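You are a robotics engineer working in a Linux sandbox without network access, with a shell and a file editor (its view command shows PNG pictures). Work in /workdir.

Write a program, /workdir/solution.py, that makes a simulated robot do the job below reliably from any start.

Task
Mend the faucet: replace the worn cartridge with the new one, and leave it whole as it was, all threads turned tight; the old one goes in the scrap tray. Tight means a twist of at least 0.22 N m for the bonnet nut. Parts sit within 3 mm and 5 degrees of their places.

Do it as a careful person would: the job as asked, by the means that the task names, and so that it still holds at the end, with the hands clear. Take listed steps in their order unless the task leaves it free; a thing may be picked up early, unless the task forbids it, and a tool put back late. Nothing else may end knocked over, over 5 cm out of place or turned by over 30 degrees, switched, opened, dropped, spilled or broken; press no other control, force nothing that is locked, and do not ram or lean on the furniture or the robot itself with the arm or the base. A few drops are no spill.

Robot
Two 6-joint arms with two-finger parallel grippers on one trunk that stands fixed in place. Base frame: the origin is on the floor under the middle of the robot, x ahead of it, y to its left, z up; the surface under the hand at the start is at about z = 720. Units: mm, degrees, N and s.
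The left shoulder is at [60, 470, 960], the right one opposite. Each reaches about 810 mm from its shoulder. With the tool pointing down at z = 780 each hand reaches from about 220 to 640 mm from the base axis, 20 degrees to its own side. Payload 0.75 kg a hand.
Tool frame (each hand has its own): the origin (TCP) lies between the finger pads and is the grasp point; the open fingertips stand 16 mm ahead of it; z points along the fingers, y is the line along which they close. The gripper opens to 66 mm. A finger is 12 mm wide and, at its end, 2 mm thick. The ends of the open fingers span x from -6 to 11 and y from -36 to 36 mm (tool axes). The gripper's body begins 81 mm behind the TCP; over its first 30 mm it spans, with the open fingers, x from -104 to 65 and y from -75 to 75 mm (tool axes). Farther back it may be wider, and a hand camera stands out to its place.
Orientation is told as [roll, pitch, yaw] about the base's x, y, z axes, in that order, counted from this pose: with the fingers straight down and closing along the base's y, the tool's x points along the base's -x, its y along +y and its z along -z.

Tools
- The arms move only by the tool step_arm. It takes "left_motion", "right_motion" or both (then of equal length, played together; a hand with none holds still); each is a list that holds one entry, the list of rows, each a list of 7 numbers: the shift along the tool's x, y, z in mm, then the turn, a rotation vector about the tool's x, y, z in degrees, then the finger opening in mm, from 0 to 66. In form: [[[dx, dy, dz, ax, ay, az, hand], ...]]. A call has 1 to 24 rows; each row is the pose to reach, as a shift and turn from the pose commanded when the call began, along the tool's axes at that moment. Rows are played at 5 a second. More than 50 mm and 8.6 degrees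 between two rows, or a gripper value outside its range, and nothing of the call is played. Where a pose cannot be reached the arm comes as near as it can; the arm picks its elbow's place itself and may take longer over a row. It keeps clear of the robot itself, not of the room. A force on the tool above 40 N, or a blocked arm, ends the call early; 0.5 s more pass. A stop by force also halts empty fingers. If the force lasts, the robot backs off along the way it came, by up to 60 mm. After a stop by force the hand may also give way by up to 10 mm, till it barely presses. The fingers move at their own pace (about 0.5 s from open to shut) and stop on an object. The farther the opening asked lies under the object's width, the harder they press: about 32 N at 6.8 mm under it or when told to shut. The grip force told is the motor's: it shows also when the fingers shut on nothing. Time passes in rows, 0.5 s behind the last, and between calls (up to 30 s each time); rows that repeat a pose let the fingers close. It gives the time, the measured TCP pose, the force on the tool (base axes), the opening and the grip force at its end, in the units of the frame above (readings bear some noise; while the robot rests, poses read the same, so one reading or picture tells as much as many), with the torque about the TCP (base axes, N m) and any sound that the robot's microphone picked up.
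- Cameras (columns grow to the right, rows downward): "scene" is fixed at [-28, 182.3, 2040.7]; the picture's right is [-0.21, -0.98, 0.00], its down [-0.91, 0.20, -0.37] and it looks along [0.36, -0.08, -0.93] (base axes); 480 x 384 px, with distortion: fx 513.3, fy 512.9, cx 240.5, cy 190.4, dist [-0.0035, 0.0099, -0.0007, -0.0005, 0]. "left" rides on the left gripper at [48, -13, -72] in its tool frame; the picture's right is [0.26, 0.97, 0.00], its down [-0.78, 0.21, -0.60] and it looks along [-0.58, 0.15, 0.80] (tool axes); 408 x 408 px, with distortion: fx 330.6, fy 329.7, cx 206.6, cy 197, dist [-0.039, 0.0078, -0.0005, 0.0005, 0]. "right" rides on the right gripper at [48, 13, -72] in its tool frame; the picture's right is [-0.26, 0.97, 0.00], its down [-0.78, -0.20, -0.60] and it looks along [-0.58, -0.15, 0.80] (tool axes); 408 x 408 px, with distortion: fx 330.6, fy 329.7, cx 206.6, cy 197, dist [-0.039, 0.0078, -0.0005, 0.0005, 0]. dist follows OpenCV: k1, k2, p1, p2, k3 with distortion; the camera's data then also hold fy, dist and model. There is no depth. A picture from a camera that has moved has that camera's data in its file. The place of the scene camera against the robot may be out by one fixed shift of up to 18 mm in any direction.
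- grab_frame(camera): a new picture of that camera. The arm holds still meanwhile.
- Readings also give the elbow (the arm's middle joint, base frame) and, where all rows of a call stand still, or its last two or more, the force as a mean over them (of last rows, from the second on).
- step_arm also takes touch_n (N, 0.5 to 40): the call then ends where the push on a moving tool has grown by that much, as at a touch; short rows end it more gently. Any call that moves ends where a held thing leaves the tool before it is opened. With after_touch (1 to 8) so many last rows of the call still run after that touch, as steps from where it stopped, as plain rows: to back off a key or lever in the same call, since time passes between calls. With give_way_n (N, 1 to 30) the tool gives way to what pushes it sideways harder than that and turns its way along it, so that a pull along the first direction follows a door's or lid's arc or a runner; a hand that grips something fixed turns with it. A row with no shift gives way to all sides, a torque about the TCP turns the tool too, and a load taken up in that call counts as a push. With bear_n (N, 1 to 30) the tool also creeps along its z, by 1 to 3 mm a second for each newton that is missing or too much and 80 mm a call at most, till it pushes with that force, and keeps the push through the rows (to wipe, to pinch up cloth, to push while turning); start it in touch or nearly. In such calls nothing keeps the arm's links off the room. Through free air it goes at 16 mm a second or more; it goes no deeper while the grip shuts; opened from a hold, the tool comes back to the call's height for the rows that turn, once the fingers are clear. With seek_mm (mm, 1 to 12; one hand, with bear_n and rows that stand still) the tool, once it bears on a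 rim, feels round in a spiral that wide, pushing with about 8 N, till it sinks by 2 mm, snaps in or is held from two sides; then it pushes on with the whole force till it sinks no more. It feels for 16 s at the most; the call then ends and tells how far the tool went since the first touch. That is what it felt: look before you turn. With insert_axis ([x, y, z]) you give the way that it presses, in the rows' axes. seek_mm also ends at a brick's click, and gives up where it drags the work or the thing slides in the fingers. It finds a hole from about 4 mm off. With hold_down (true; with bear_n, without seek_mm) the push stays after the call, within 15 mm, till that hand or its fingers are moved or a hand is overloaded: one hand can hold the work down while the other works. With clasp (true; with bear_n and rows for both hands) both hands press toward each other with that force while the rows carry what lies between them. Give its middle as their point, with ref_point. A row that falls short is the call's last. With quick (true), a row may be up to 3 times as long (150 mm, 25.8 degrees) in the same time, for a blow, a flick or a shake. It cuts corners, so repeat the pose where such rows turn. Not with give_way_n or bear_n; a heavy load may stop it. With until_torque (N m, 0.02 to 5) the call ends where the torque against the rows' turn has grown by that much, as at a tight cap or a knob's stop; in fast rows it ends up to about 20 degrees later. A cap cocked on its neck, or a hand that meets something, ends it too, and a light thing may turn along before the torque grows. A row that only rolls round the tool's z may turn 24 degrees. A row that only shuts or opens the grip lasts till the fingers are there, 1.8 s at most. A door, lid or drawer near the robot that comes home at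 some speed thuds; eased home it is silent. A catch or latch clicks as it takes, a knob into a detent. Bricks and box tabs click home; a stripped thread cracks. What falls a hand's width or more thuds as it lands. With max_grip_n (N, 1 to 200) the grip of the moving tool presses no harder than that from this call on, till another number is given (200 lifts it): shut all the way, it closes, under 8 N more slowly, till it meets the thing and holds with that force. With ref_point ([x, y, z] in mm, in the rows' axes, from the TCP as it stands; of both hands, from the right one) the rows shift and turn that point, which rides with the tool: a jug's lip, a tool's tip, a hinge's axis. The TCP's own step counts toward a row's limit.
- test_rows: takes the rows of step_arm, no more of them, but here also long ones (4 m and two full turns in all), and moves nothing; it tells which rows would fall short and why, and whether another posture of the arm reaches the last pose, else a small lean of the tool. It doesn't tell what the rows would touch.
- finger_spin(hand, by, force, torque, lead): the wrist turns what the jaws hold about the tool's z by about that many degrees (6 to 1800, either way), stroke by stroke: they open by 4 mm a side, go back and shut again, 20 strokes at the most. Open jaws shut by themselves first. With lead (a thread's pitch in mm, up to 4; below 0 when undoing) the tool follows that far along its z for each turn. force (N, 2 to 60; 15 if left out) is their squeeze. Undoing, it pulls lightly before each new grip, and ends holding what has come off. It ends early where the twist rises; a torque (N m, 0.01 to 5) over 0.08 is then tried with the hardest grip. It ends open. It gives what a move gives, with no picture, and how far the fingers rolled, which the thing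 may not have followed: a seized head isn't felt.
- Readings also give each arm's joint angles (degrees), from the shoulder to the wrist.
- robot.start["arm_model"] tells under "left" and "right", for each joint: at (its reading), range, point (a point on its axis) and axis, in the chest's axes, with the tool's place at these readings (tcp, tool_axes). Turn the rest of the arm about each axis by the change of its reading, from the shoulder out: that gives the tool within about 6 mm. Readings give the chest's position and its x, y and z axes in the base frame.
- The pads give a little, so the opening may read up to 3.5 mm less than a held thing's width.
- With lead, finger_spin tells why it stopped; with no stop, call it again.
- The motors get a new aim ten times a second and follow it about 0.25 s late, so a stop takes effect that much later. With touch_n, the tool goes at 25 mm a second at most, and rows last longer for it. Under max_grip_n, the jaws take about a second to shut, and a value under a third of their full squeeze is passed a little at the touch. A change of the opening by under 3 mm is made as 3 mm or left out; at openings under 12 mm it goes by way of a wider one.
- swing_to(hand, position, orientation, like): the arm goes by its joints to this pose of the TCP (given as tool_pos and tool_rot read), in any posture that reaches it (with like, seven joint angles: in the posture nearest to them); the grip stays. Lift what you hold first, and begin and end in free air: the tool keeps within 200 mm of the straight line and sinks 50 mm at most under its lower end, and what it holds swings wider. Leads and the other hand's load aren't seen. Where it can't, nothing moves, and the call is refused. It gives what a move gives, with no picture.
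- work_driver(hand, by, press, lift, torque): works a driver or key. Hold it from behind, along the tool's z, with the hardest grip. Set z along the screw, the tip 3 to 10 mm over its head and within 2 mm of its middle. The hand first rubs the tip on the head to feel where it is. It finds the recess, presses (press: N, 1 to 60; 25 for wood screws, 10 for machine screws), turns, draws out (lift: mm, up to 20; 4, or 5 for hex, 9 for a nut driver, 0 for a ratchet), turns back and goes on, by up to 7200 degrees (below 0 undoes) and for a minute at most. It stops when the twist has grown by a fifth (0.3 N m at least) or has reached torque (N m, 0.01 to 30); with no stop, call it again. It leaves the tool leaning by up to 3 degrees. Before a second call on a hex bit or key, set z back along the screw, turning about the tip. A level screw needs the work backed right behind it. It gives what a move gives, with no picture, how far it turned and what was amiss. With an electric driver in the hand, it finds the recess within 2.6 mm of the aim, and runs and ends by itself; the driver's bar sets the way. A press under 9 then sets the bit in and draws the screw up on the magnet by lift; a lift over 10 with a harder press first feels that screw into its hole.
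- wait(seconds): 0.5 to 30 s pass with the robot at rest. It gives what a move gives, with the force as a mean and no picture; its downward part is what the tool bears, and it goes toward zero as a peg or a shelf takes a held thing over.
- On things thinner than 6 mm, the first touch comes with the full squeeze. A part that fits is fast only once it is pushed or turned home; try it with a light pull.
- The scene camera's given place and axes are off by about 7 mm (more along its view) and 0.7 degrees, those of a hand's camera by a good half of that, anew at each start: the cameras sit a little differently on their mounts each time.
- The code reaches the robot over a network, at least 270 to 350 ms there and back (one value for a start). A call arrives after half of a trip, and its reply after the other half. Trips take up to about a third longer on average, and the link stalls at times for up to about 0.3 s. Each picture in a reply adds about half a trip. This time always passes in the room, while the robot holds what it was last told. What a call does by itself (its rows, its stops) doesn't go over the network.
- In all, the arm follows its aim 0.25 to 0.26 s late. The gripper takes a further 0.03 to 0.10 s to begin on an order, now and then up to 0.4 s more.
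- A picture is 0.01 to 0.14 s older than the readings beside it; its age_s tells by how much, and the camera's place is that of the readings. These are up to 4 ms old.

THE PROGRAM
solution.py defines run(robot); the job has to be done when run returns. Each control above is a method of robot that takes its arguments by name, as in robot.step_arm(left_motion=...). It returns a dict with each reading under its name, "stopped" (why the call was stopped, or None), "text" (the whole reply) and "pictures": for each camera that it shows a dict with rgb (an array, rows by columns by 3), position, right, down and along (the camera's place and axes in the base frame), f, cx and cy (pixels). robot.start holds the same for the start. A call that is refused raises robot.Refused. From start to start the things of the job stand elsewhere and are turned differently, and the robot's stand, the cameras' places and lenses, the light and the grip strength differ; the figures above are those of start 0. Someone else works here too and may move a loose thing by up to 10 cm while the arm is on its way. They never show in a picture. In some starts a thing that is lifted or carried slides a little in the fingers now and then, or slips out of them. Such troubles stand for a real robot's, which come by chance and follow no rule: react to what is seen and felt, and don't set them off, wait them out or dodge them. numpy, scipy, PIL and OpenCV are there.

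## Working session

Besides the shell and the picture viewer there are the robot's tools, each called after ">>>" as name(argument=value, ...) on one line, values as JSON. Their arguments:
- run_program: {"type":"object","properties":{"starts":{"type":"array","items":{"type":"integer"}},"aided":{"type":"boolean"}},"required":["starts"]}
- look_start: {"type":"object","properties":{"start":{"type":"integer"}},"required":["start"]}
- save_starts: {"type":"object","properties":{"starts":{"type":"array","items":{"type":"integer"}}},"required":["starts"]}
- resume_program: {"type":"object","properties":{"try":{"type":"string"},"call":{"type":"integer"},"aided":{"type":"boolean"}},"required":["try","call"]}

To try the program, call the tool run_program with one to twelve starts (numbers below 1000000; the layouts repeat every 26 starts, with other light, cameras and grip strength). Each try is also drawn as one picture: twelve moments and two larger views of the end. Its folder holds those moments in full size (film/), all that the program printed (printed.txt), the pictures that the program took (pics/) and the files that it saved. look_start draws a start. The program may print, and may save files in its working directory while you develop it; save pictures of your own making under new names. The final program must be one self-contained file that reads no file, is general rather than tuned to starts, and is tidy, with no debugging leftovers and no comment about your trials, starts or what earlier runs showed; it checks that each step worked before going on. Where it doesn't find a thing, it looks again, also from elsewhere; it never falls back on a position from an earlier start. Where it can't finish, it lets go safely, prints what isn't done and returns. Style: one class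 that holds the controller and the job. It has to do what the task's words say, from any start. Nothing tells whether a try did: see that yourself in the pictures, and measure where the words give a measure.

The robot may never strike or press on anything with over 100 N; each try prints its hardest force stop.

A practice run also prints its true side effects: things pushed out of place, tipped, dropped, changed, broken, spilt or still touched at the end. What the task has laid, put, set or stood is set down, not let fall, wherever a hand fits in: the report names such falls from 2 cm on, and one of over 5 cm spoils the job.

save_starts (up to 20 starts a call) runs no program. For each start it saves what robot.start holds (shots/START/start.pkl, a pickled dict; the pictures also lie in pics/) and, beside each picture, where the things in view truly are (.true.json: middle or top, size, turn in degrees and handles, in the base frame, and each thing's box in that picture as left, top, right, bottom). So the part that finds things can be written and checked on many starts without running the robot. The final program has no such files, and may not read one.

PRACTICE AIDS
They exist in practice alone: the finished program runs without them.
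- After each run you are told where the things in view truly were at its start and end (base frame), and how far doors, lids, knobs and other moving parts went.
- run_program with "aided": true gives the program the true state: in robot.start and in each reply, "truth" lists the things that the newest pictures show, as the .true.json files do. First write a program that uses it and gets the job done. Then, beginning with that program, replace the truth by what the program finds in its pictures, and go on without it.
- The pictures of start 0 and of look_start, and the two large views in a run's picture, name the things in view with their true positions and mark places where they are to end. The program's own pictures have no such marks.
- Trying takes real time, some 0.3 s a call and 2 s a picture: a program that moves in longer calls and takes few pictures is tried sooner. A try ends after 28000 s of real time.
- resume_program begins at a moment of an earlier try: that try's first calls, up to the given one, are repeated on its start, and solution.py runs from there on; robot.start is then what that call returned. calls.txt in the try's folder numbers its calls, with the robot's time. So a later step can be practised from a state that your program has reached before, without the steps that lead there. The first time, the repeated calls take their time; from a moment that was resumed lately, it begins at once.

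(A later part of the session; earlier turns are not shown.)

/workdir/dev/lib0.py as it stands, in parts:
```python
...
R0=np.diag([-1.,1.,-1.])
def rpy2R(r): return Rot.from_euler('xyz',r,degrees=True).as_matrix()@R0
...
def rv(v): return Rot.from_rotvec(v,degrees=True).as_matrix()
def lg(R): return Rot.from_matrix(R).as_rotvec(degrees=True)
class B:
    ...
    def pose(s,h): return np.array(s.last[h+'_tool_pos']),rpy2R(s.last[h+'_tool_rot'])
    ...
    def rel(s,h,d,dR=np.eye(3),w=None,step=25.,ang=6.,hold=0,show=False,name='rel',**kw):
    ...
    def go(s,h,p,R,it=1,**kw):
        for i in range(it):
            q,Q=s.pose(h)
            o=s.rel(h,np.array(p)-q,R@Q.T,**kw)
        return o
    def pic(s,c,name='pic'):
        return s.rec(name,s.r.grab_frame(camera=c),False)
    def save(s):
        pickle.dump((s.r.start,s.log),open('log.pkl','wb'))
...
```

>>> run_program(starts=[4], aided=true)

```text
start 4: the program ran to its end; ended at 42 s after 34 calls; force stops 0; side effects: none; picture: runs/003_start4/film.png
truly, at the start (base frame, mm): new cartridge middle [295.0, 37.0, 758.0], turned 145.0 degrees; trim dome middle [420.0, 50.0, 856.0], turned -90.0 degrees; faucet lever middle [389.0, 50.0, 892.0], turned -90.0 degrees; scrap tray top [410.0, -240.0, 724.0], turned -90.0 degrees; scrap tray middle [410.0, -240.0, 734.0], turned -90.0 degrees
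truly, at the end (base frame, mm): new cartridge middle [295.0, 37.0, 758.0], turned 145.0 degrees; trim dome middle [420.0, 50.0, 856.0], turned -90.0 degrees; faucet lever middle [389.0, 50.0, 892.0], turned -90.0 degrees; scrap tray top [410.0, -240.0, 724.0], turned -90.0 degrees; scrap tray middle [410.0, -240.0, 734.0], turned -90.0 degrees; faucet leaflet middle [770.0, -88.0, 853.0], turned -80.0 degrees
ed', 'text', 'taken', 'truth', 'pictures'])
rel left t 5.4 p [402.7, 64.2, 1052.8] r [-0.1, -0.1, -0.1] F [-1.9, 2.5, 0.4] M [-0.2, -0.21, 0.03] w 66.0 0.0 stop None
rel left t 6.4 p [403.0, 64.1, 1051.6] r [-0.1, -0.1, -0.1] F [-2.2, 2.3, 0.0] M [-0.18, -0.16, 0.07] w 66.0 0.1 stop None
rel left t 8.4 p [421.5, 50.2, 989.9] r [0.7, 0.6, -0.1] F [-6.8, 7.8, -3.9] M [-0.14, -0.2, 0.04] w 66.0 0.0 stop None
rel left t 9.4 p [422.1, 49.7, 994.4] r [0.3, 0.3, -0.1] F [-5.8, 6.7, -5.9] M [-0.24, -0.14, -0.01] w 66.0 0.1 stop None
rel left t 11.1 p [421.4, 50.3, 955.0] r [0.6, 0.6, 0.4] F [16.6, -19.2, 3.7] M [0.18, 0.13, -0.04] w 66.0 0.0 stop None
rel left t 12.1 p [420.2, 48.9, 959.3] r [0.0, 0.0, 0.2] F [13.9, -16.1, 2.3] M [0.03, 0.14, 0.02] w 66.0 0.1 stop None
rel left t 13.6 p [420.0, 49.0, 936.9] r [0.0, 0.0, 0.1] F [16.4, -18.5, 2.2] M [0.11, 0.21, 0.04] w 66.0 0.0 stop None
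rel left t 14.6 p [419.3, 49.5, 934.2] r [-0.1, -0.1, -0.3] F [15.3, -18.6, 3.1] M [0.24, 0.14, 0.04] w 66.0 0.1 stop None
rel left t 17.7 p [417.8, 52.2, 991.4] r [0.0, -1.2, -44.9] F [-11.0, 12.2, -6.7] M [-0.21, -0.19, 0.01] w 66.0 0.1 stop None
rel left t 18.8 p [419.2, 49.9, 988.7] r [-0.1, -1.0, -45.4] F [-15.0, 17.2, -7.4] M [-0.14, -0.25, 0.02] w 66.0 0.0 stop None
rel left t 21.6 p [420.8, 49.3, 981.1] r [0.1, 0.0, -89.5] F [-11.3, 14.8, -5.3] M [-0.23, -0.12, 0.0] w 66.0 0.0 stop None
rel left t 22.6 p [420.6, 49.6, 975.7] r [-0.2, 0.4, -90.1] F [7.0, -9.8, 4.8] M [0.16, 0.22, 0.01] w 66.0 0.0 stop None
rel left t 28.5 p [420.7, 51.2, 970.5] r [1.1, 0.0, 44.6] F [-5.8, 7.7, -5.5] M [-0.26, -0.13, -0.01] w 66.0 0.0 stop None
rel left t 29.5 p [420.4, 51.3, 970.8] r [1.2, 0.0, 45.0] F [-1.6, 2.3, -6.3] M [-0.16, -0.23, 0.01] w 66.0 0.0 stop None
rel left t 32.5 p [420.6, 49.0, 982.7] r [-0.5, 0.6, 90.0] F [4.2, -4.3, -1.7] M [-0.13, -0.17, -0.01] w 66.0 0.0 stop None
rel left t 33.5 p [419.6, 50.6, 983.3] r [-0.2, 0.2, 90.0] F [-5.4, 6.5, -6.4] M [-0.29, -0.15, -0.04] w 66.0 0.1 stop None
rel left t 36.4 p [416.1, 51.1, 1005.4] r [3.4, 11.0, 51.5] F [-7.2, 7.6, -2.3] M [-0.14, -0.23, 0.14] w 66.0 0.1 stop None
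rel left t 37.5 p [415.6, 52.1, 1003.6] r [3.7, 11.8, 48.9] F [-3.6, 3.3, -0.5] M [-0.16, -0.21, 0.07] w 66.0 0.1 stop None
rel left t 39.6 p [396.2, 53.2, 1002.0] r [4.2, 18.0, 33.0] F [-3.6, 1.7, 1.2] M [-0.15, -0.23, 0.14] w 66.0 0.1 stop None
rel left t 40.8 p [390.3, 54.0, 1002.5] r [3.8, 19.9, 27.9] F [-4.1, 2.3, 0.7] M [-0.13, -0.23, 0.12] w 66.0 0.0 stop None
```

```bash
cd /workdir; ls -R runs/003_start4 | head -80; head -c 5000 runs/003_start4/printed.txt; cat runs/003_start4/calls.txt | head -8
```

```text
runs/003_start4:
calls.txt
film
film.png
log.pkl
pics
printed.txt
solution.py

runs/003_start4/film:
00_0s.png
01_5s.png
02_11s.png
03_11s.png
04_18s.png
05_23s.png
06_28s.png
07_34s.png
08_40s.png
09_40s.png
10_42s.png
11_42s.png

runs/003_start4/pics:
000_left.json
000_left.png
000_right.json
000_right.png
000_scene.json
000_scene.png
003_left.json
003_left.png
007_left.json
007_left.png
010_left.json
010_left.png
014_left.json
014_left.png
017_left.json
017_left.png
021_left.json
021_left.png
024_left.json
024_left.png
029_left.json
029_left.png
032_left.json
032_left.png
036_left.json
036_left.png
040_left.json
040_left.png
041_scene.json
041_scene.png
/workdir/runs/003_start4 True ['Refused', '__class__', '__delattr__', '__dict__', '__dir__', '__doc__', '__eq__', '__firstlineno__', '__format__', '__ge__', '__getattr__', '__getattribute__', '__getstate__', '__gt__', '__hash__', '__init__', '__init_subclass__', '__le__', '__lt__', '__module__', '__ne__', '__new__', '__reduce__', '__reduce_ex__', '__repr__', '__setattr__', '__sizeof__', '__static_attributes__', '__str__', '__subclasshook__', '__weakref__', '_answer', '_n', 'start']
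[{'name': 'new cartridge', 'centre': [295.0, 37.0, 758.0], 'size': [35.0, 38.0, 77.0], 'yaw': 145.0, 'tilt': 0, 'foot_top_z': [720.0, 797.0]}, {'name': 'trim dome', 'centre': [420.0, 50.0, 856.0], 'size': [57.0, 56.0, 32.0], 'yaw': -90.0, 'tilt': 0, 'foot_top_z': [840.0, 872.0]}, {'name': 'faucet lever', 'centre': [389.0, 50.0, 892.0], 'size': [44.0, 105.0, 38.0], 'yaw': -90.0, 'tilt': 0, 'foot_top_z': [873.0, 911.0]}, {'name': 'scrap tray', 'top': [410.0, -240.0, 724.0], 'size': [120.0, 90.0], 'yaw': -90.0}, {'name': 'scrap tray', 'centre': [410.0, -240.0, 734.0], 'size': [130.0, 100.0, 28.0], 'yaw': -90.0, 'tilt': 0, 'foot_top_z': [720.0, 748.0]}]
rel | t: 2.1 ; left_tool_pos: [330.3, 128.3, 1050.2] ; left_tool_rot: [0.6, 0.5, 0.0] ; left_ft_force: [-3.0, 4.4, -2.8] ; left_moment: [-0.24, -0.1, -0.02] ; left_width: 66.0 ; left_finger_force: 0.0 ; left_joint angles: [51.7, 15.8, 0.0, 70.9, 0.0, 94.2, 51.6] ; left_elbow: [145.8, 360.9, 1232.1] ; right_tool_pos: [301.4, -246.5, 1048.3] ; right_tool_rot: [-0.1, 0.2, 0.2] ; right_ft_force: [7.5, 8.0, 4.0] ; right_moment: [0.1, -0.24, 0.0] ; right_width: 66.0 ; right_finger_force: 0.1 ; right_joint angles: [42.8, -5.6, 0.0, 98.7, 0.1, 87.2, 42.5] ; right_elbow: [81.9, -449.0, 1264.2] ; right joints allow a turn about the tool's z of: [130.0, -210.0] ; chest position: [-0.1, -0.1, 960.1] ; chest axes: [[1.0, 0.0, 0.0], [0.0, 1.0, 0.0], [0.0, 0.0, 1.0]] | pics []
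rel | t: 3.9 ; left_tool_pos: [402.4, 64.2, 1052.7] ; left_tool_rot: [-0.1, -0.1, -0.1] ; left_ft_force: [-3.2, 3.8, 0.9] ; left_moment: [-0.17, -0.18, 0.06] ; left_width: 66.0 ; left_finger_force: 0.0 ; left_joint angles: [49.8, 49.2, 0.0, 12.8, 0.0, 118.0, 49.7] ; left_elbow: [230.9, 266.8, 1111.0] ; left hand out of reach, approached as far as the arm can: row 5 (row 5: the arm is stretched; short by 21.0 mm and 0.0 degrees) ; right_tool_pos: [300.3, -249.0, 1048.5] ; right_tool_rot: [0.0, 0.3, 0.2] ; right_ft_force: [7.3, 7.3, 4.3] ; right_moment: [-0.21, 0.15, 0.01] ; right_width: 66.0 ; right_finger_force: 0.1 ; right_joint angles: [42.4, -6.0, 0.0, 99.1, 0.3, 87.1, 42.2] ; right_elbow: [81.0, -451.3, 1264.9] ; left joints allow a turn about the tool's z of: [220.0, -120.0] ; chest position: [-0.1, -0.1, 960.1] ; chest axes: [[1.0, 0.0, 0.0], [0.0, 1.0, 0.0], [0.0, 0.0, 1.0]] | pics []
taken dict_keys(['stopped', 'text', 'taken', 'truth', 'pictures'])
rel left t 5.4 p [402.7, 64.2, 1052.8] r [-0.1, -0.1, -0.1] F [-1.9, 2.5, 0.4] M [-0.2, -0.21, 0.03] w 66.0 0.0 stop None
rel left t 6.4 p [403.0, 64.1, 1051.6] r [-0.1, -0.1, -0.1] F [-2.2, 2.3, 0.0] M [-0.18, -0.16, 0.07] w 66.0 0.1 stop None
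rel left t 8.4 p [421.5, 50.2, 989.9] r [0.7, 0.6, -0.1] F [-6.8, 7.8, -3.9] M [-0.14, -0.2, 0.04] w 66.0 0.0 stop None
rel left t 9.4 p [422.1, 49.7, 994.4] r [0.3, 0.3, -0.1] F [-5.8, 6.7, -5.9] M [-0.24, -0.14, -0.01] w 66.0 0.1 stop None
rel left t 11.1 p [421.4, 50.3, 955.0] r [0.6, 0.6, 0.4] F [16.6, -19.2, 3.7] M [0.18, 0.13, -0.04] w 66.0 0.0 stop None
rel left t 12.1 p [420.2, 48.9, 959.3] r [0.0, 0.0, 0.2] F [13.9, -16.1, 2.3] M [0.03, 0.14, 0.02] w 66.0 0.1 stop None
rel left t 13.6 p [420.0, 49.0, 936.9] r [0.0, 0.0, 0.1] F [16.4, -18.5, 2.2] M [0.11, 0.21, 0.04] w 66.0 0.0 stop None
rel left t 14.6 p [419.3, 49.5, 934.2] r [-0.1, -0.1, -0.3] F [15.3, -18.6, 3.1] M [0.24, 0.14, 0.04] w 66.0 0.1 stop None
rel left t 17.7 p [417.8, 52.2, 991.4] r [0.0, -1.2, -44.9] F [-11.0, 12.2, -6.7] M [-0.21, -0.19, 0.01] w 66.0 0.1 stop None
rel left t 18.8 p [419.2, 49.9, 988.7] r [-0.1, -1.0, -45.4] F [-15.0, 17.2, -7.4] M [-0.14, -0.25, 0.02] w 66.0 0.0 stop None
rel left t 21.6 p [420.8, 49.3, 981.1] r [0.1, 0.0, -89.5] F [-11.3, 14.8, -5.3] M [-0.23, -0.12, 0.0] w 66.0 0.0 stop None
rel left t 22.6 p [420.6, 49.6, 975.7] r [-0.2, 0.4, -90.1] F [7.0, -9.8, 4.8] M [0.16, 0.22, 0.01] w 66.0 0.0 stop None
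rel left t 28.5 p [420.7, 51.2, 970.5] r [1.1, 0.0, 44.6] F [-5.8, 7.7, -5.5] M [-0.26, -0.13, -0.01] w 66.0 0.0 stop None
rel left t 29.5 p [420.4, 51.3, 970.8] r [1.2, 0.0, 45.0] F [-1.6, 2.3, -6.3] M [-0.16, -0.23, 0.01] w 66.0 0.0 stop None
rel left t 32.5 p [420.6, 49.0, 982.7] r [-0.5, 0.6, 90.0] F [4.2, -4.3, -1.7] M [-0.13, -0.17, -0.01] w 66.0 0.0 stop None
rel left t 33.5 p [419.6, 50.6, 983.3] r [-0.2, 0.2, 90.0] F [-5.4, 6.5, -6.4] M [-0.29, -0.15, -0.04] w 66.0 0.1 stop None
rel left t 36.4 p [416.1, 51.1, 1005.4] r [3.4, 11.0, 51.5] F [-7.2, 7.6, -2.3] M [-0.14, -0.23, 0.14] w 66.0 0.1 stop None
rel left t 37.5 p [415.61 2.1 s step_arm
2 3.9 s step_arm
3 4.2 s grab_frame
4 5.4 s step_arm
5 6.4 s step_arm
6 6.7 s grab_frame
7 8.4 s step_arm
8 9.4 s step_arm
```

View /workdir/runs/003_start4/film.png

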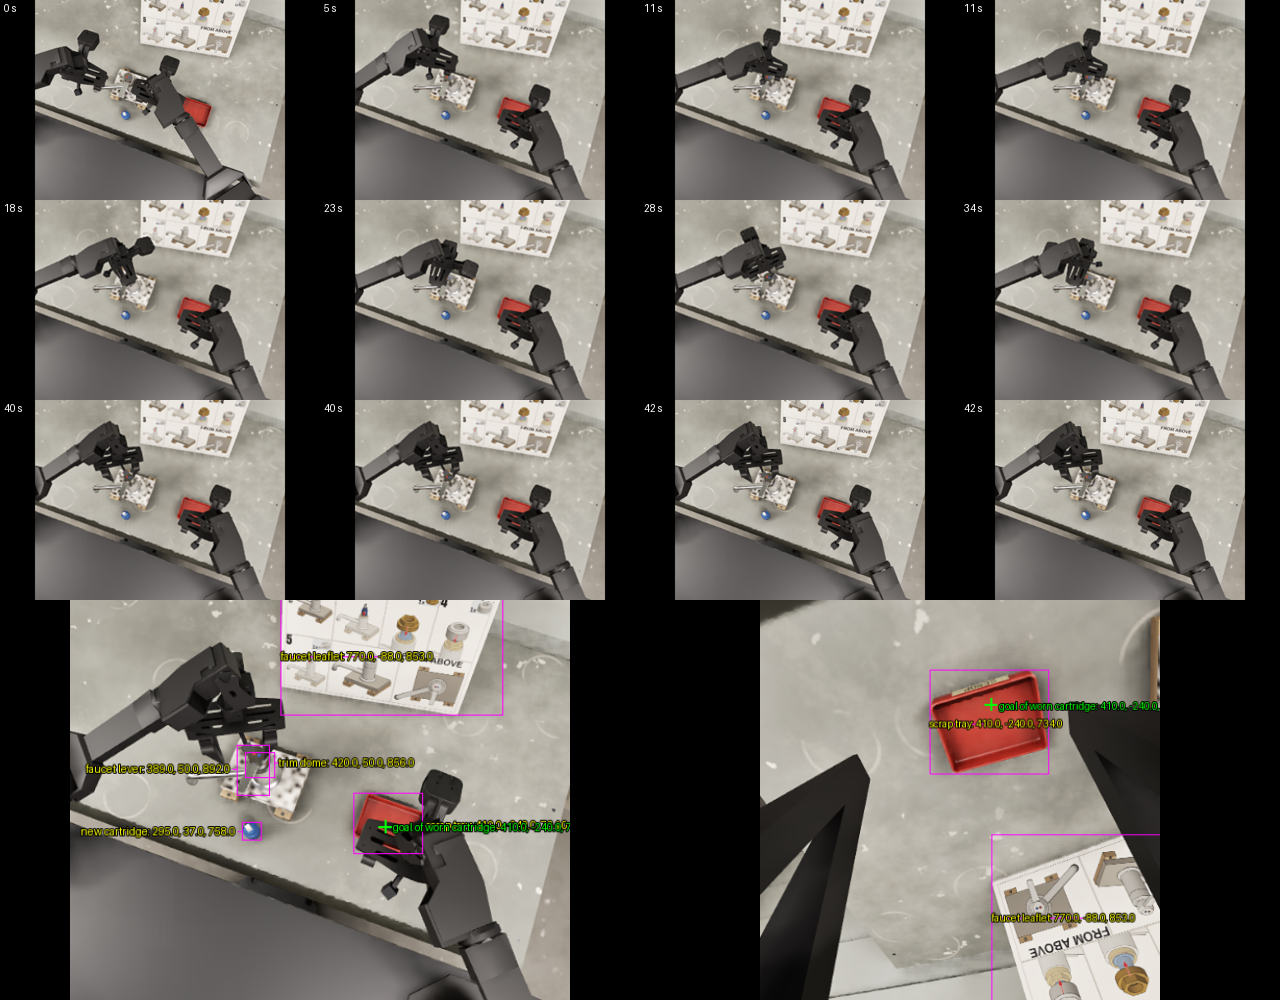

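```bash
cd /workdir; cat > dev/vz.py <<'EOF'
import numpy as np, cv2, pickle, json, glob
from PIL import Image
def proj(c,P):
    P=np.atleast_2d(np.array(P,float))-np.array(c['position'])
    x=P@np.array(c['right']);y=P@np.array(c['down']);z=P@np.array(c['along'])
    x=x/z;y=y/z;k1,k2,p1,p2,k3=c['dist'];r=x*x+y*y;g=1+k1*r+k2*r*r+k3*r**3
    xd=x*g+2*p1*x*y+p2*(r+2*x*x);yd=y*g+p1*(r+2*y*y)+2*p2*x*y
    return np.c_[c['f']*xd+c['cx'],c['fy']*yd+c['cy']]
def sheet(ims,path,n=4,s=1.0,labels=None):
    ims=[cv2.resize(np.ascontiguousarray(i),None,fx=s,fy=s,interpolation=cv2.INTER_CUBIC) for i in ims]
    h=max(i.shape[0] for i in ims);w=max(i.shape[1] for i in ims)
    n=min(n,len(ims))
    W=np.zeros((h*((len(ims)+n-1)//n),w*n,3),np.uint8)
    for k,i in enumerate(ims):
        if i.ndim==2: i=np.dstack([i]*3)
        if labels: cv2.putText(i,str(labels[k]),(3,14),0,.45,(255,255,0),1)
        W[h*(k//n):h*(k//n)+i.shape[0],w*(k%n):w*(k%n)+i.shape[1]]=i
    Image.fromarray(W).save(path)
def loadpics(run,cam='*'):
    out=[]
    for f in sorted(glob.glob(f'{run}/pics/*_{cam}.png')):
        c=json.load(open(f[:-4]+'.json')); c['rgb']=np.array(Image.open(f).convert('RGB')); c['name']=f.split('/')[-1][:-4]; out.append(c)
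    return out
def circ(c,r,n=48):
    t=np.linspace(0,2*np.pi,n+1); return np.array(c)+np.c_[r*np.cos(t),r*np.sin(t),0*t]
def poly(im,uv,col=(0,255,0),s=1):
    cv2.polylines(im,[np.round(((uv+.5)*s-.5)*16).astype(np.int32)],False,col,1,cv2.LINE_AA,4)
EOF
python3 -c "
import sys; sys.path.insert(0,'dev')
from vz import *
P=loadpics('runs/003_start4','left')
ims=[]
for c in P:
    im=c['rgb'].copy()
    poly(im,proj(c,circ([420,50,911],20)));poly(im,proj(c,circ([420,50,750],32)),(255,0,0));poly(im,proj(c,[[420,50,750],[420,50,911]]))
    ims.append(im)
sheet(ims,'v/t.png',4,1.1,[c['name'] for c in P])
"
```

```text
(no output)
```

View /workdir/v/t.png

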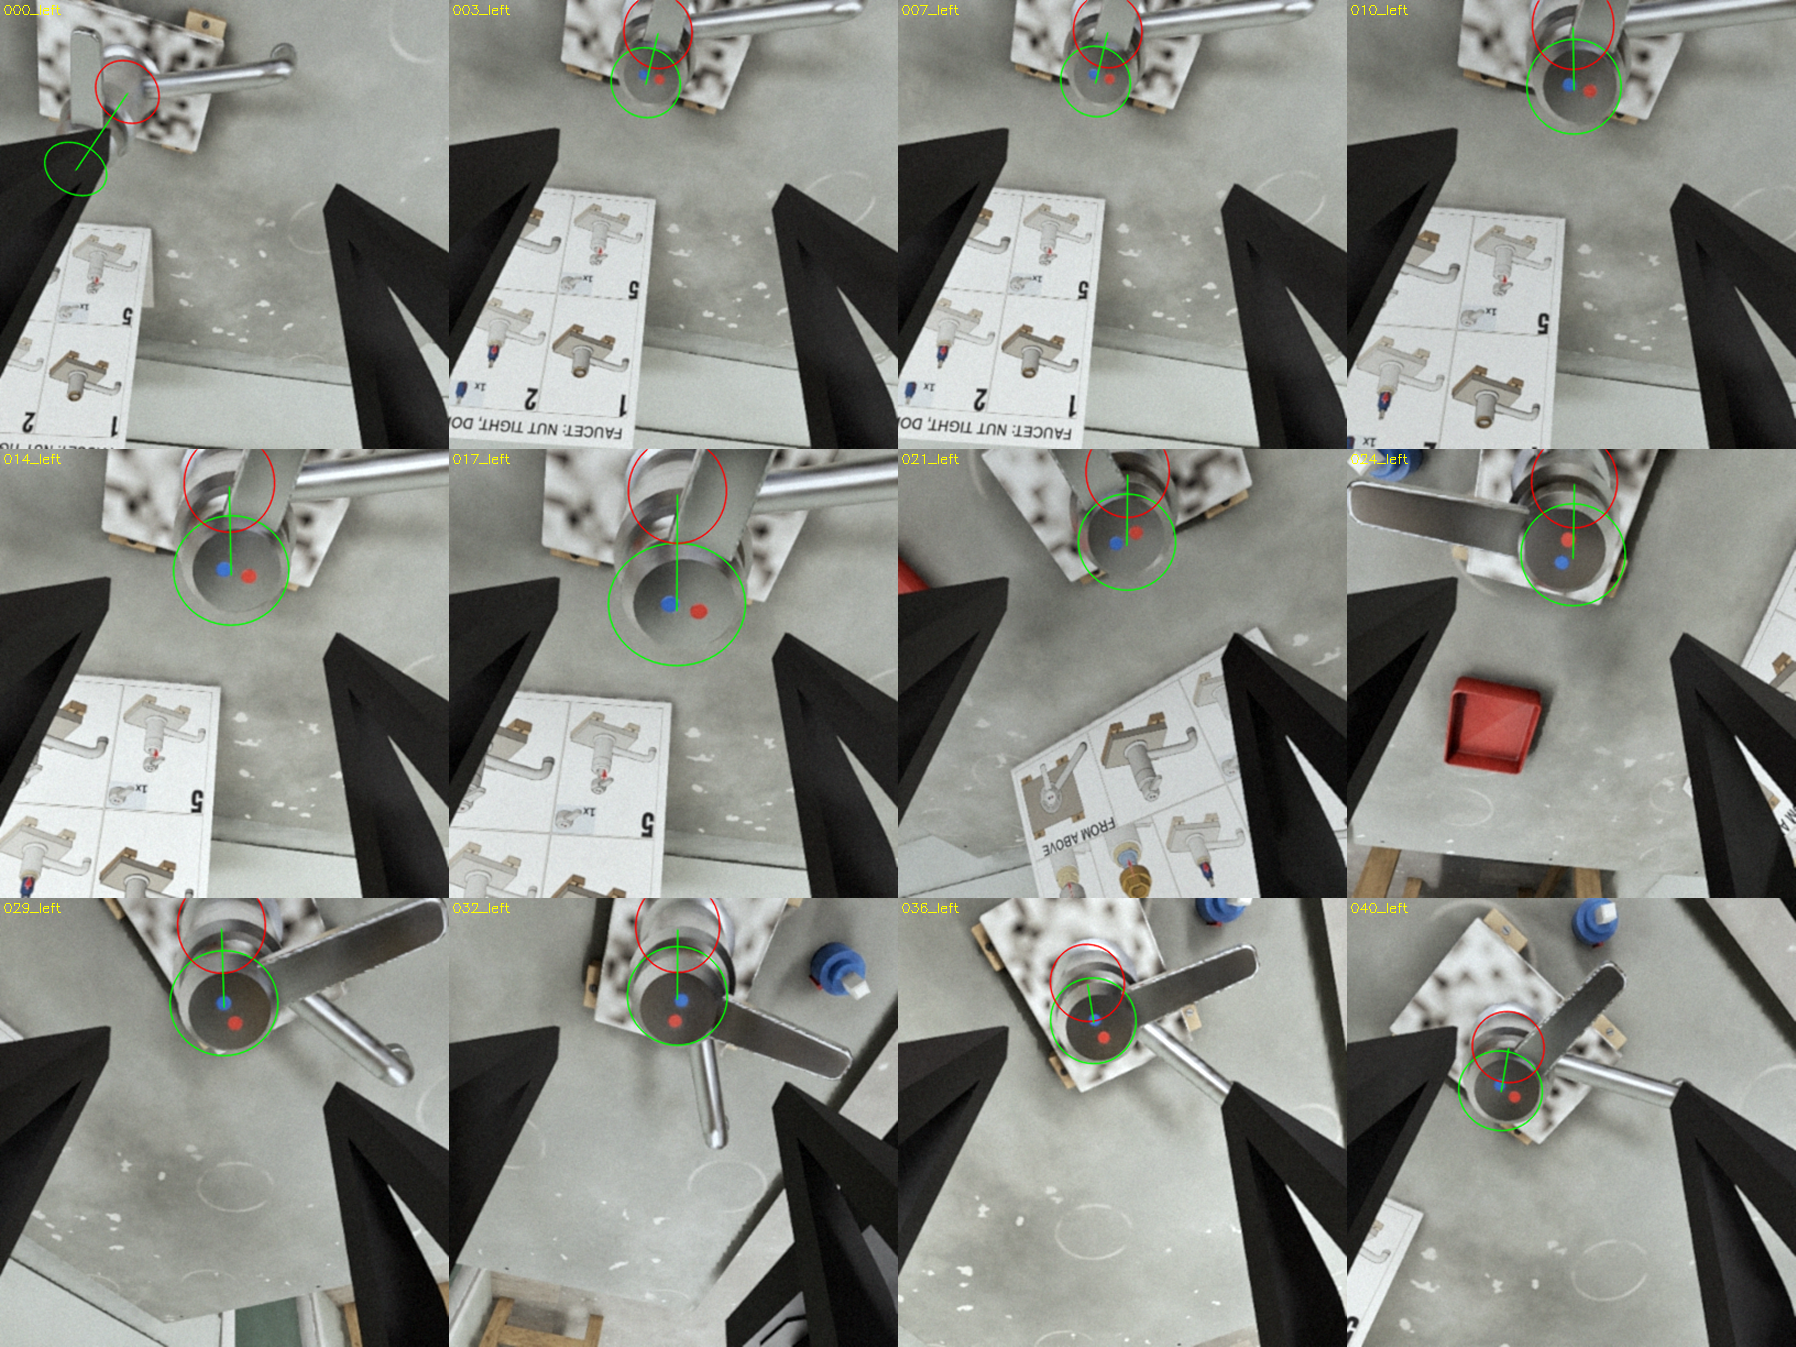

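```bash
cd /workdir; python3 -c "
import sys; sys.path.insert(0,'dev')
from vz import *
P=loadpics('runs/003_start4','left')
ims=[]
xs,ys=np.meshgrid(np.arange(900,100,-1.5),np.arange(500,-400,-1.5),indexing='ij')
G=np.c_[xs.ravel(),ys.ravel(),np.full(xs.size,720.)]
for c in [P[i] for i in (0,3,5,6,8,11)]:
    uv=proj(c,G).astype(np.float32); z=(G-c['position'])@c['along']; uv[z<50]=-10
    g=np.log(c['rgb'].astype(np.float32).mean(2)+5)
    g=cv2.GaussianBlur(g,(0,0),0.8)
    o=cv2.remap(g,uv[:,0].reshape(xs.shape),uv[:,1].reshape(xs.shape),cv2.INTER_LINEAR)
    o=o-cv2.GaussianBlur(o,(0,0),8)
    ims.append(np.clip(128+o*1500,0,255).astype(np.uint8))
sheet(ims,'v/t.png',3,1)
"; python3 -c "import cv2,scipy,numpy; print(cv2.__version__,scipy.__version__,numpy.__version__)"; python3 -c "import matplotlib" ; free -g
```

```text
4.12.0 1.16.1 2.3.5
               total        used        free      shared  buff/cache   available
Mem:               3           0           3           0           0           3
Swap:              0           0           0Traceback (most recent call last):
  File "<string>", line 1, in <module>
    import matplotlib
ModuleNotFoundError: No module named 'matplotlib'
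```

View /workdir/v/t.png

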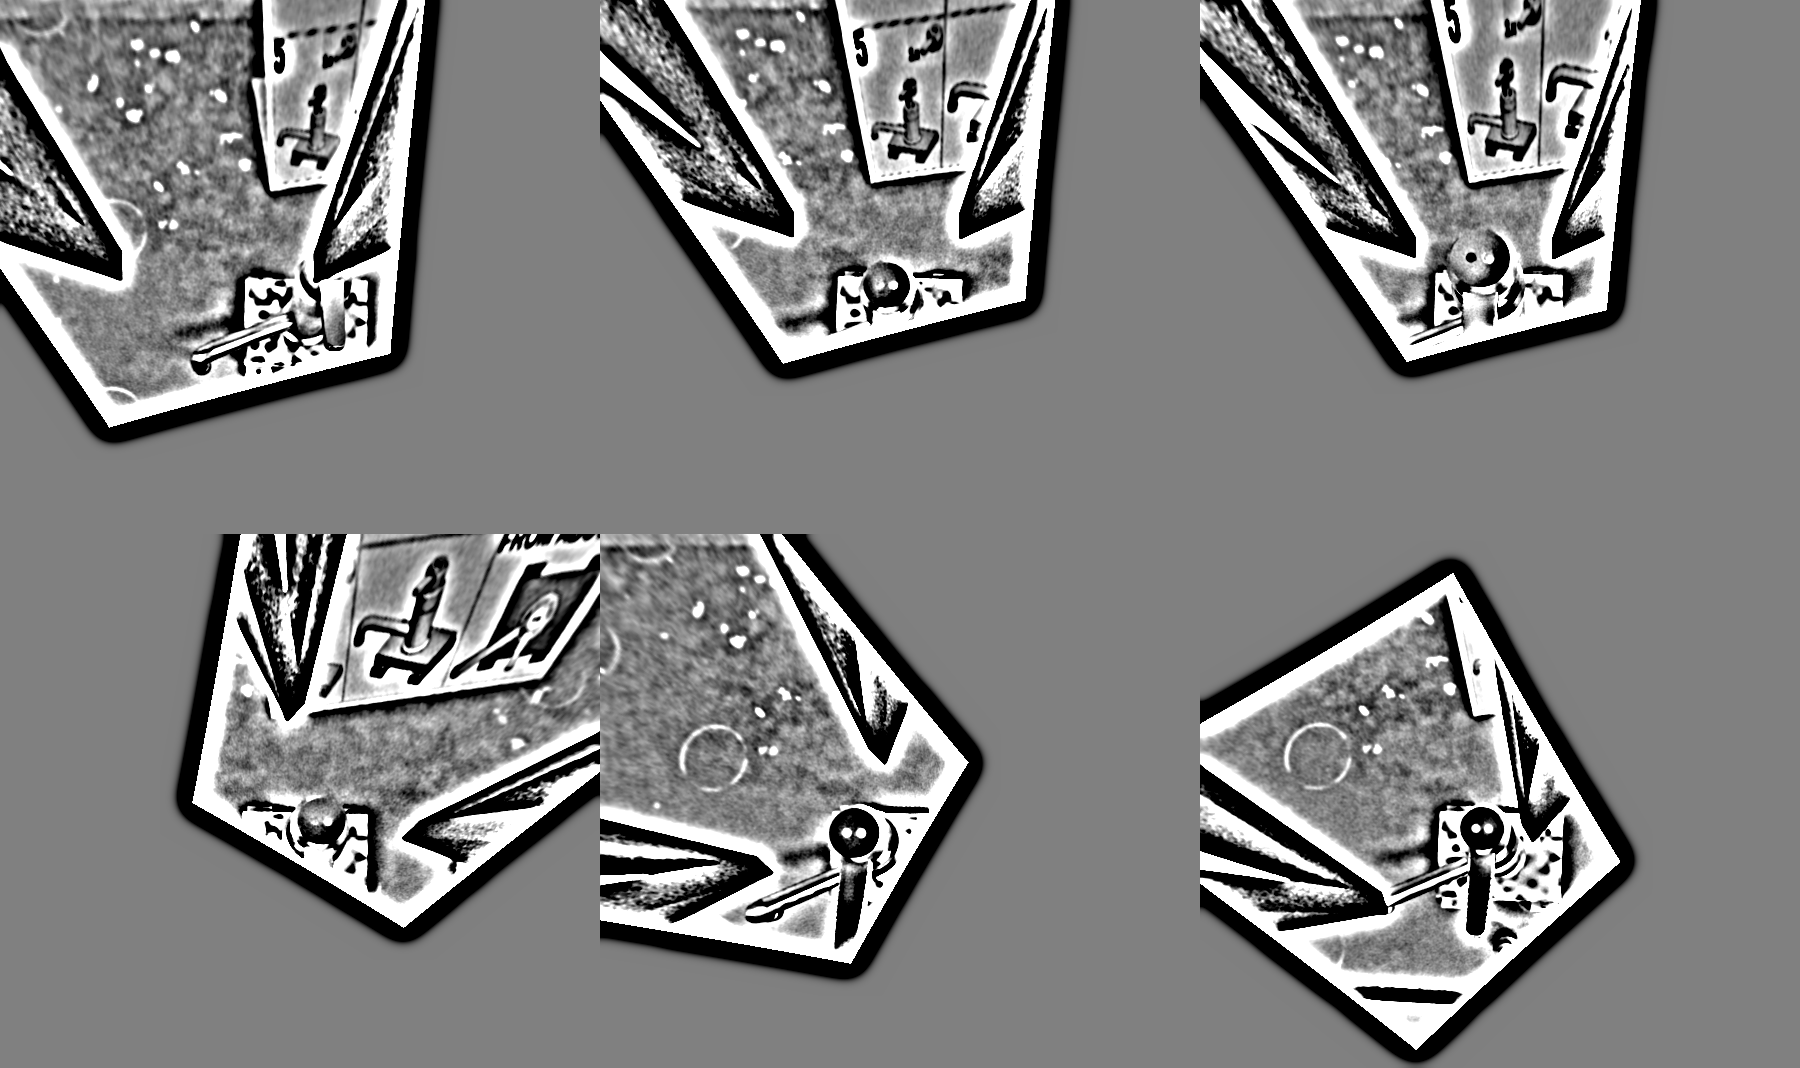

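```bash
cd /workdir; cat > dev/kin.py <<'EOF'
import numpy as np
from scipy.spatial.transform import Rotation as Rot
J=[0,1,3,4,5,6]
class Kin:
    def __init__(s,start,h):
        m=start['arm_model'][h]
        s.at=np.array(m['at'])[J]; s.ax=np.array(m['axis'])[J]; s.ax/=np.linalg.norm(s.ax,axis=1)[:,None]
        s.pt=np.array(m['point'])[J]+[0,0,960]; s.rng=np.array(m['range'])[J]
        s.tcp=np.array(m['tcp'])+[0,0,960]; s.R=Rot.from_matrix(np.array(m['tool_axes']).T).as_matrix()
    def fk(s,q,jac=False):
        R=np.eye(3);t=np.zeros(3);A=[];P=[]
        Rs=Rot.from_rotvec(s.ax*np.radians(q-s.at)[:,None]).as_matrix()
        for i in range(6):
            A.append(R@s.ax[i]);P.append(R@s.pt[i]+t)
            t=t+R@(s.pt[i]-Rs[i]@s.pt[i]);R=R@Rs[i]
        p=R@s.tcp+t
        if jac:
            A=np.array(A);P=np.array(P)
            return p,R@s.R,np.vstack([np.cross(A,p-P).T*np.pi/180,A.T])
        return p,R@s.R
    def ik(s,p,R,q):
        q=np.array(q,float)
        for i in range(60):
            a,B,Jm=s.fk(q,True)
            e=np.r_[p-a,Rot.from_matrix(R@B.T).as_rotvec(degrees=True)*3]
            Jm=Jm*np.array([1,1,1,3,3,3])[:,None]
            d=np.linalg.solve(Jm.T@Jm+1e-2*np.eye(6),Jm.T@e)
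            d*=min(1,15/ max(abs(d).max(),1e-9))
            q=np.clip(q+d,s.rng[:,0],s.rng[:,1])
            if abs(d).max()<1e-4: break
        return q,np.linalg.norm(e)
EOF
python3 -c "
import sys; sys.path.insert(0,'dev')
from kin import *; from lib0 import *
np.set_printoptions(precision=2,suppress=True,linewidth=200)
st,log=pickle.load(open('runs/003_start4/log.pkl','rb'))
K=Kin(st,'left')
for n,o in log:
    if 'left_tool_pos' in o:
        q=np.array(o['left_joint angles'])[J]; p,R,Jm=K.fk(q,True)
        tau=Jm[:3].T@np.array(o['left_ft_force'])*180/np.pi/1000+Jm[3:].T@np.array(o['left_moment'])
        print(q,p-o['left_tool_pos'],lg(R@rpy2R(o['left_tool_rot']).T),tau)
print(log[0][1].keys())
"
```

```text
[51.7 15.8 70.9  0.  94.2 51.6] [-0.46  0.09 -0.19] [ 0.11  0.02 -0.06] [-0.14  0.49  1.55 -0.    0.8  -0.02]
[ 49.8  49.2  12.8   0.  118.   49.7] [ 0.28  0.33 -0.65] [0.1  0.07 0.04] [-0.06 -1.18 -0.19 -0.05  0.75  0.06]
[ 49.8  49.3  12.4   0.  118.1  49.7] [0.12 0.16 0.17] [-0.05 -0.06  0.04] [-0.12 -0.79 -0.21 -0.07  0.34  0.03]
[ 49.8  49.5  12.2   0.  118.1  49.7] [ 0.16 -0.14  0.44] [-0.05 -0.06  0.04] [ 0.03 -0.53 -0.06 -0.    0.39  0.07]
[ 49.3  50.7  22.7   0.  107.6  49.2] [-0.31 -0.09  0.03] [0.06 0.02 0.05] [-0.    1.61  2.05 -0.06  1.82  0.04]
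[ 49.3  50.7  21.8   0.  108.   49.2] [-0.67  0.14  0.01] [ 0.08 -0.01  0.04] [ 0.03  2.69  2.38  0.06  1.49 -0.01]
[49.3 46.5 37.4  0.  96.9 49.6] [-0.05 -0.37  0.47] [ 0.01 -0.12 -0.06] [ 0.   -1.94 -5.13 -0.03 -4.84 -0.04]
[49.4 45.6 38.4  0.  96.1 49.6] [ 0.35  0.48 -0.33] [0.08 0.03 0.04] [-0.06 -1.18 -4.15  0.07 -4.13  0.02]
[49.5 44.9 43.9  0.  91.2 49.5] [-0.28 -0.14  0.11] [ 0.   -0.04 -0.06] [-0.29 -1.57 -5.22 -0.   -4.72  0.04]
[49.5 44.5 45.2  0.1 90.2 49.1] [-0.35 -0.27 -0.13] [-0.04  0.08 -0.06] [ 0.2  -2.07 -5.43  0.04 -4.54  0.04]
[49.5 44.  35.  -0.1 99.8  4.5] [-0.39 -0.12  0.58] [-0.03 -0.03 -0.04] [0.23 2.88 4.06 0.08 3.02 0.01]
[ 49.5  45.5  32.9   0.  100.7   4. ] [-0.23 -0.19 -0.29] [ 0.07  0.02 -0.06] [ 0.11  3.17  5.11 -0.05  4.31  0.02]
[ 49.4  47.1  31.3  -0.1 101.6 -40.1] [0.09 0.14 0.08] [0.03 0.03 0.06] [-0.59  2.29  3.9  -0.15  3.46  0.  ]
[ 49.4  47.3  31.9  -0.1 101.2 -40.7] [ 0.28 -0.14  0.46] [-0.07 -0.01  0.06] [ 0.58 -2.2  -2.86  0.27 -2.12  0.01]
[ 49.2  47.3  33.    0.1 100.8  93.8] [0.2  0.2  0.03] [ 0.02 -0.    0.02] [-0.34  2.66  2.76 -0.05  1.62 -0.01]
[ 49.2  47.3  33.    0.1 100.9  94.3] [ 0.27  0.37 -0.26] [ 0.03 -0.01  0.12] [-0.17  3.18  1.98 -0.13  0.26  0.01]
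[ 49.4  45.9  33.3   0.1 100.  139.3] [-0.13 -0.09 -0.2 ] [-0.03  0.06 -0.08] [-0.21  0.87 -0.56 -0.12 -1.4  -0.01]
[ 49.4  45.9  33.2   0.  100.6 139.4] [-0.07 -0.06 -0.3 ] [0.02 0.01 0.04] [-0.03  3.02  2.78  0.06  1.38 -0.04]
[ 45.5  53.   16.   12.4 112.6 101.3] [ 0.02  0.06 -0.55] [-0.04  0.07  0.05] [ 0.17  0.53  1.29 -0.08  1.8   0.09]
[ 45.2  54.6  13.1  13.3 114.5  99. ] [0.22 0.29 0.4 ] [-0.1  -0.06  0.03] [ 0.26 -0.2   0.27  0.04  0.7   0.02]
[ 45.   55.2  13.4  19.  118.2  85.3] [-0.18 -0.21  0.38] [-0.01  0.01 -0.04] [ 0.79 -1.07 -0.27  0.26  0.43  0.06]
[ 45.   55.3  13.5  20.6 119.5  81. ] [-0.61 -0.12  0.53] [-0.01  0.06 -0.11] [ 0.83 -0.82 -0.07  0.24  0.59  0.05]
dict_keys(['stopped', 'text', 't', 'left_tool_pos', 'left_tool_rot', 'left_ft_force', 'left_moment', 'left_width', 'left_finger_force', 'left_joint angles', 'left_elbow', 'right_tool_pos', 'right_tool_rot', 'right_ft_force', 'right_moment', 'right_width', 'right_finger_force', 'right_joint angles', 'right_elbow', "right joints allow a turn about the tool's z of", 'chest position', 'chest axes', 'truth', 'pictures'])
```

```bash
cd /workdir; cat >> dev/lib0.py <<'EOF'
def fine(b,h,p,R,tol=1.0,n=6,**kw):
    for i in range(n):
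        q,Q=b.pose(h)
        if np.linalg.norm(np.array(p)-q)<tol and np.linalg.norm(lg(R@Q.T))<0.6: break
        b.rel(h,np.array(p)-q,R@Q.T,**kw)
def Rz(a): return rv([0,0,a])
def Ry(a): return rv([0,a,0])
def Rx(a): return rv([a,0,0])
EOF
cat > dev/e2.py <<'EOF'
import sys; sys.path.insert(0,'/workdir/dev')
from lib0 import *
def run(robot):
    b=B(robot)
    try:
        F=np.array([420,50,0.])
        b.go('right',[300,-250,1050],rpy2R([0,0,0]))
        b.go('left',[300,250,1000],rpy2R([0,0,0]))
        for w in (66,57,44,30,12,0,66):
            b.rel('left',[0,0,0],w=w,hold=4); b.pic('left')
        b.go('right',[400,-150,1000],Rz(90)@Ry(-30)@R0)
        for p,t in (([420,-100,930],-30),([420,-60,880],-45),([420,-40,860],-50),([420,-100,860],-50)):
            b.go('right',p,Rz(90)@Ry(t)@R0,it=2); b.pic('right')
        b.go('right',[320,-70,830],Rz(160)@Ry(-10)@R0,it=2); b.pic('right')
        b.go('right',[295,-20,810],Rz(90)@Ry(-30)@R0,it=2); b.pic('right')
        b.go('right',[295,10,810],Rz(90)@Ry(-30)@R0,it=2); b.pic('right')
        b.go('right',[420,-100,880],Rz(90)@Ry(-45)@R0,it=2); b.pic('right')
        b.go('left',F+[0,0,980],rpy2R([0,0,0]))
        fine(b,'left',F+[0,0,935],rpy2R([0,0,0])); b.pic('left'); b.pic('right')
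    finally:
        b.save()
EOF
cp dev/e2.py solution.py
```

```text
(no output)
```

>>> run_program(starts=[4], aided=true)

```text
start 4: the program ran to its end; ended at 61 s after 47 calls; force stops 0; side effects: none; picture: runs/004_start4/film.png
truly, at the start (base frame, mm): new cartridge middle [295.0, 37.0, 758.0], turned 145.0 degrees; trim dome middle [420.0, 50.0, 856.0], turned -90.0 degrees; faucet lever middle [389.0, 50.0, 892.0], turned -90.0 degrees; scrap tray top [410.0, -240.0, 724.0], turned -90.0 degrees; scrap tray middle [410.0, -240.0, 734.0], turned -90.0 degrees
truly, at the end (base frame, mm): new cartridge middle [295.0, 37.0, 758.0], turned 145.0 degrees; trim dome middle [420.0, 50.0, 856.0], turned -90.0 degrees; faucet lever middle [389.0, 50.0, 892.0], turned -90.0 degrees; scrap tray top [410.0, -240.0, 724.0], turned -90.0 degrees; scrap tray middle [410.0, -240.0, 734.0], turned -90.0 degrees; faucet leaflet middle [770.0, -88.0, 853.0], turned -80.0 degrees
right t 27.3 p [420.8, -100.9, 929.8] r [0.1, -29.9, 90.2] F [-8.5, -8.1, -0.1] M [-0.13, 0.12, 0.14] w 66.0 0.1 stop None
rel right t 28.3 p [420.9, -99.8, 930.4] r [0.3, -30.1, 90.1] F [-9.1, -6.4, -0.7] M [-0.02, -0.11, -0.04] w 66.0 0.0 stop None
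rel right t 30.4 p [423.7, -58.3, 885.9] r [-1.2, -45.4, 90.7] F [3.3, 1.6, 4.4] M [-0.01, 0.14, 0.21] w 66.0 0.1 stop None
rel right t 31.4 p [420.1, -59.2, 880.7] r [-0.3, -45.2, 90.0] F [3.0, 1.4, 3.9] M [-0.02, 0.16, 0.21] w 66.0 0.1 stop None
rel right t 33.1 p [416.3, -44.0, 854.3] r [1.5, -49.3, 89.0] F [-7.9, -7.7, 2.9] M [0.02, 0.13, 0.24] w 66.0 0.1 stop None
rel right t 34.1 p [419.4, -38.4, 859.9] r [0.3, -50.1, 89.9] F [-8.5, -7.2, 3.2] M [-0.06, -0.04, 0.03] w 66.0 0.0 stop None
rel right t 36.0 p [420.5, -97.1, 846.1] r [1.1, -49.6, 89.1] F [9.1, 6.7, -5.0] M [-0.19, -0.14, -0.12] w 66.0 0.1 stop None
rel right t 37.1 p [420.3, -99.8, 861.7] r [-0.6, -49.9, 90.5] F [9.5, 5.8, -4.7] M [-0.09, -0.11, -0.23] w 66.0 0.0 stop None
rel right t 41.2 p [321.1, -72.5, 841.8] r [-0.9, -9.7, 159.3] F [-8.3, -10.2, -0.1] M [0.21, -0.13, -0.09] w 66.0 0.1 stop None
rel right t 42.3 p [320.2, -70.7, 829.5] r [0.2, -9.6, 160.5] F [-7.7, -10.5, 0.8] M [0.14, -0.14, -0.04] w 66.0 0.0 stop None
rel right t 46.1 p [294.5, -20.1, 796.7] r [1.0, -28.9, 90.2] F [8.1, 9.5, -5.1] M [-0.1, 0.09, 0.21] w 66.0 0.0 stop None
rel right t 47.2 p [295.3, -20.2, 810.7] r [0.0, -30.0, 89.6] F [7.3, 9.4, -4.4] M [-0.12, 0.13, 0.13] w 66.0 0.0 stop None
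rel right t 48.8 p [296.5, 9.5, 824.3] r [-1.2, -31.3, 90.4] F [-6.5, -10.5, 1.5] M [0.13, -0.16, -0.09] w 66.0 0.0 stop None
rel right t 49.9 p [294.8, 10.5, 810.1] r [0.0, -29.9, 90.1] F [-6.5, -9.5, 2.1] M [0.14, -0.21, -0.06] w 66.0 0.0 stop None
rel right t 52.8 p [412.0, -99.6, 861.1] r [2.7, -43.7, 88.1] F [-2.8, -0.3, -5.3] M [-0.12, -0.21, -0.14] w 66.0 0.1 stop None
rel right t 53.8 p [419.7, -100.5, 879.0] r [0.3, -45.2, 89.9] F [-1.7, -0.6, -6.2] M [0.01, -0.2, -0.21] w 66.0 0.1 stop None
rel left t 57.1 p [420.7, 49.9, 983.5] r [0.1, -0.4, -0.1] F [-13.3, 17.4, -6.4] M [-0.18, -0.05, -0.03] w 65.7 0.0 stop None
rel left t 58.3 p [421.3, 48.1, 920.8] r [1.2, 0.7, 0.3] F [13.3, -14.7, 3.3] M [0.22, 0.09, -0.03] w 65.7 0.2 stop None
rel left t 59.4 p [418.9, 49.3, 928.8] r [0.4, 0.5, 0.2] F [15.3, -18.6, 2.3] M [0.18, 0.11, 0.02] w 65.7 0.0 stop None
rel left t 60.4 p [419.5, 50.3, 935.1] r [-0.3, 0.2, -0.2] F [10.6, -13.2, 1.2] M [0.0, -0.11, 0.03] w 65.7 0.0 stop None
```

```bash
cd /workdir; python3 -c "
import sys; sys.path.insert(0,'dev')
from vz import *
P=loadpics('runs/004_start4','left')[1:]
sheet([c['rgb'] for c in P],'v/l.png',4,1,[c['name'] for c in P])
P=loadpics('runs/004_start4','right')[1:]
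sheet([c['rgb'] for c in P],'v/t.png',3,1.4,[c['name'] for c in P])
"
```

```text
(no output)
```

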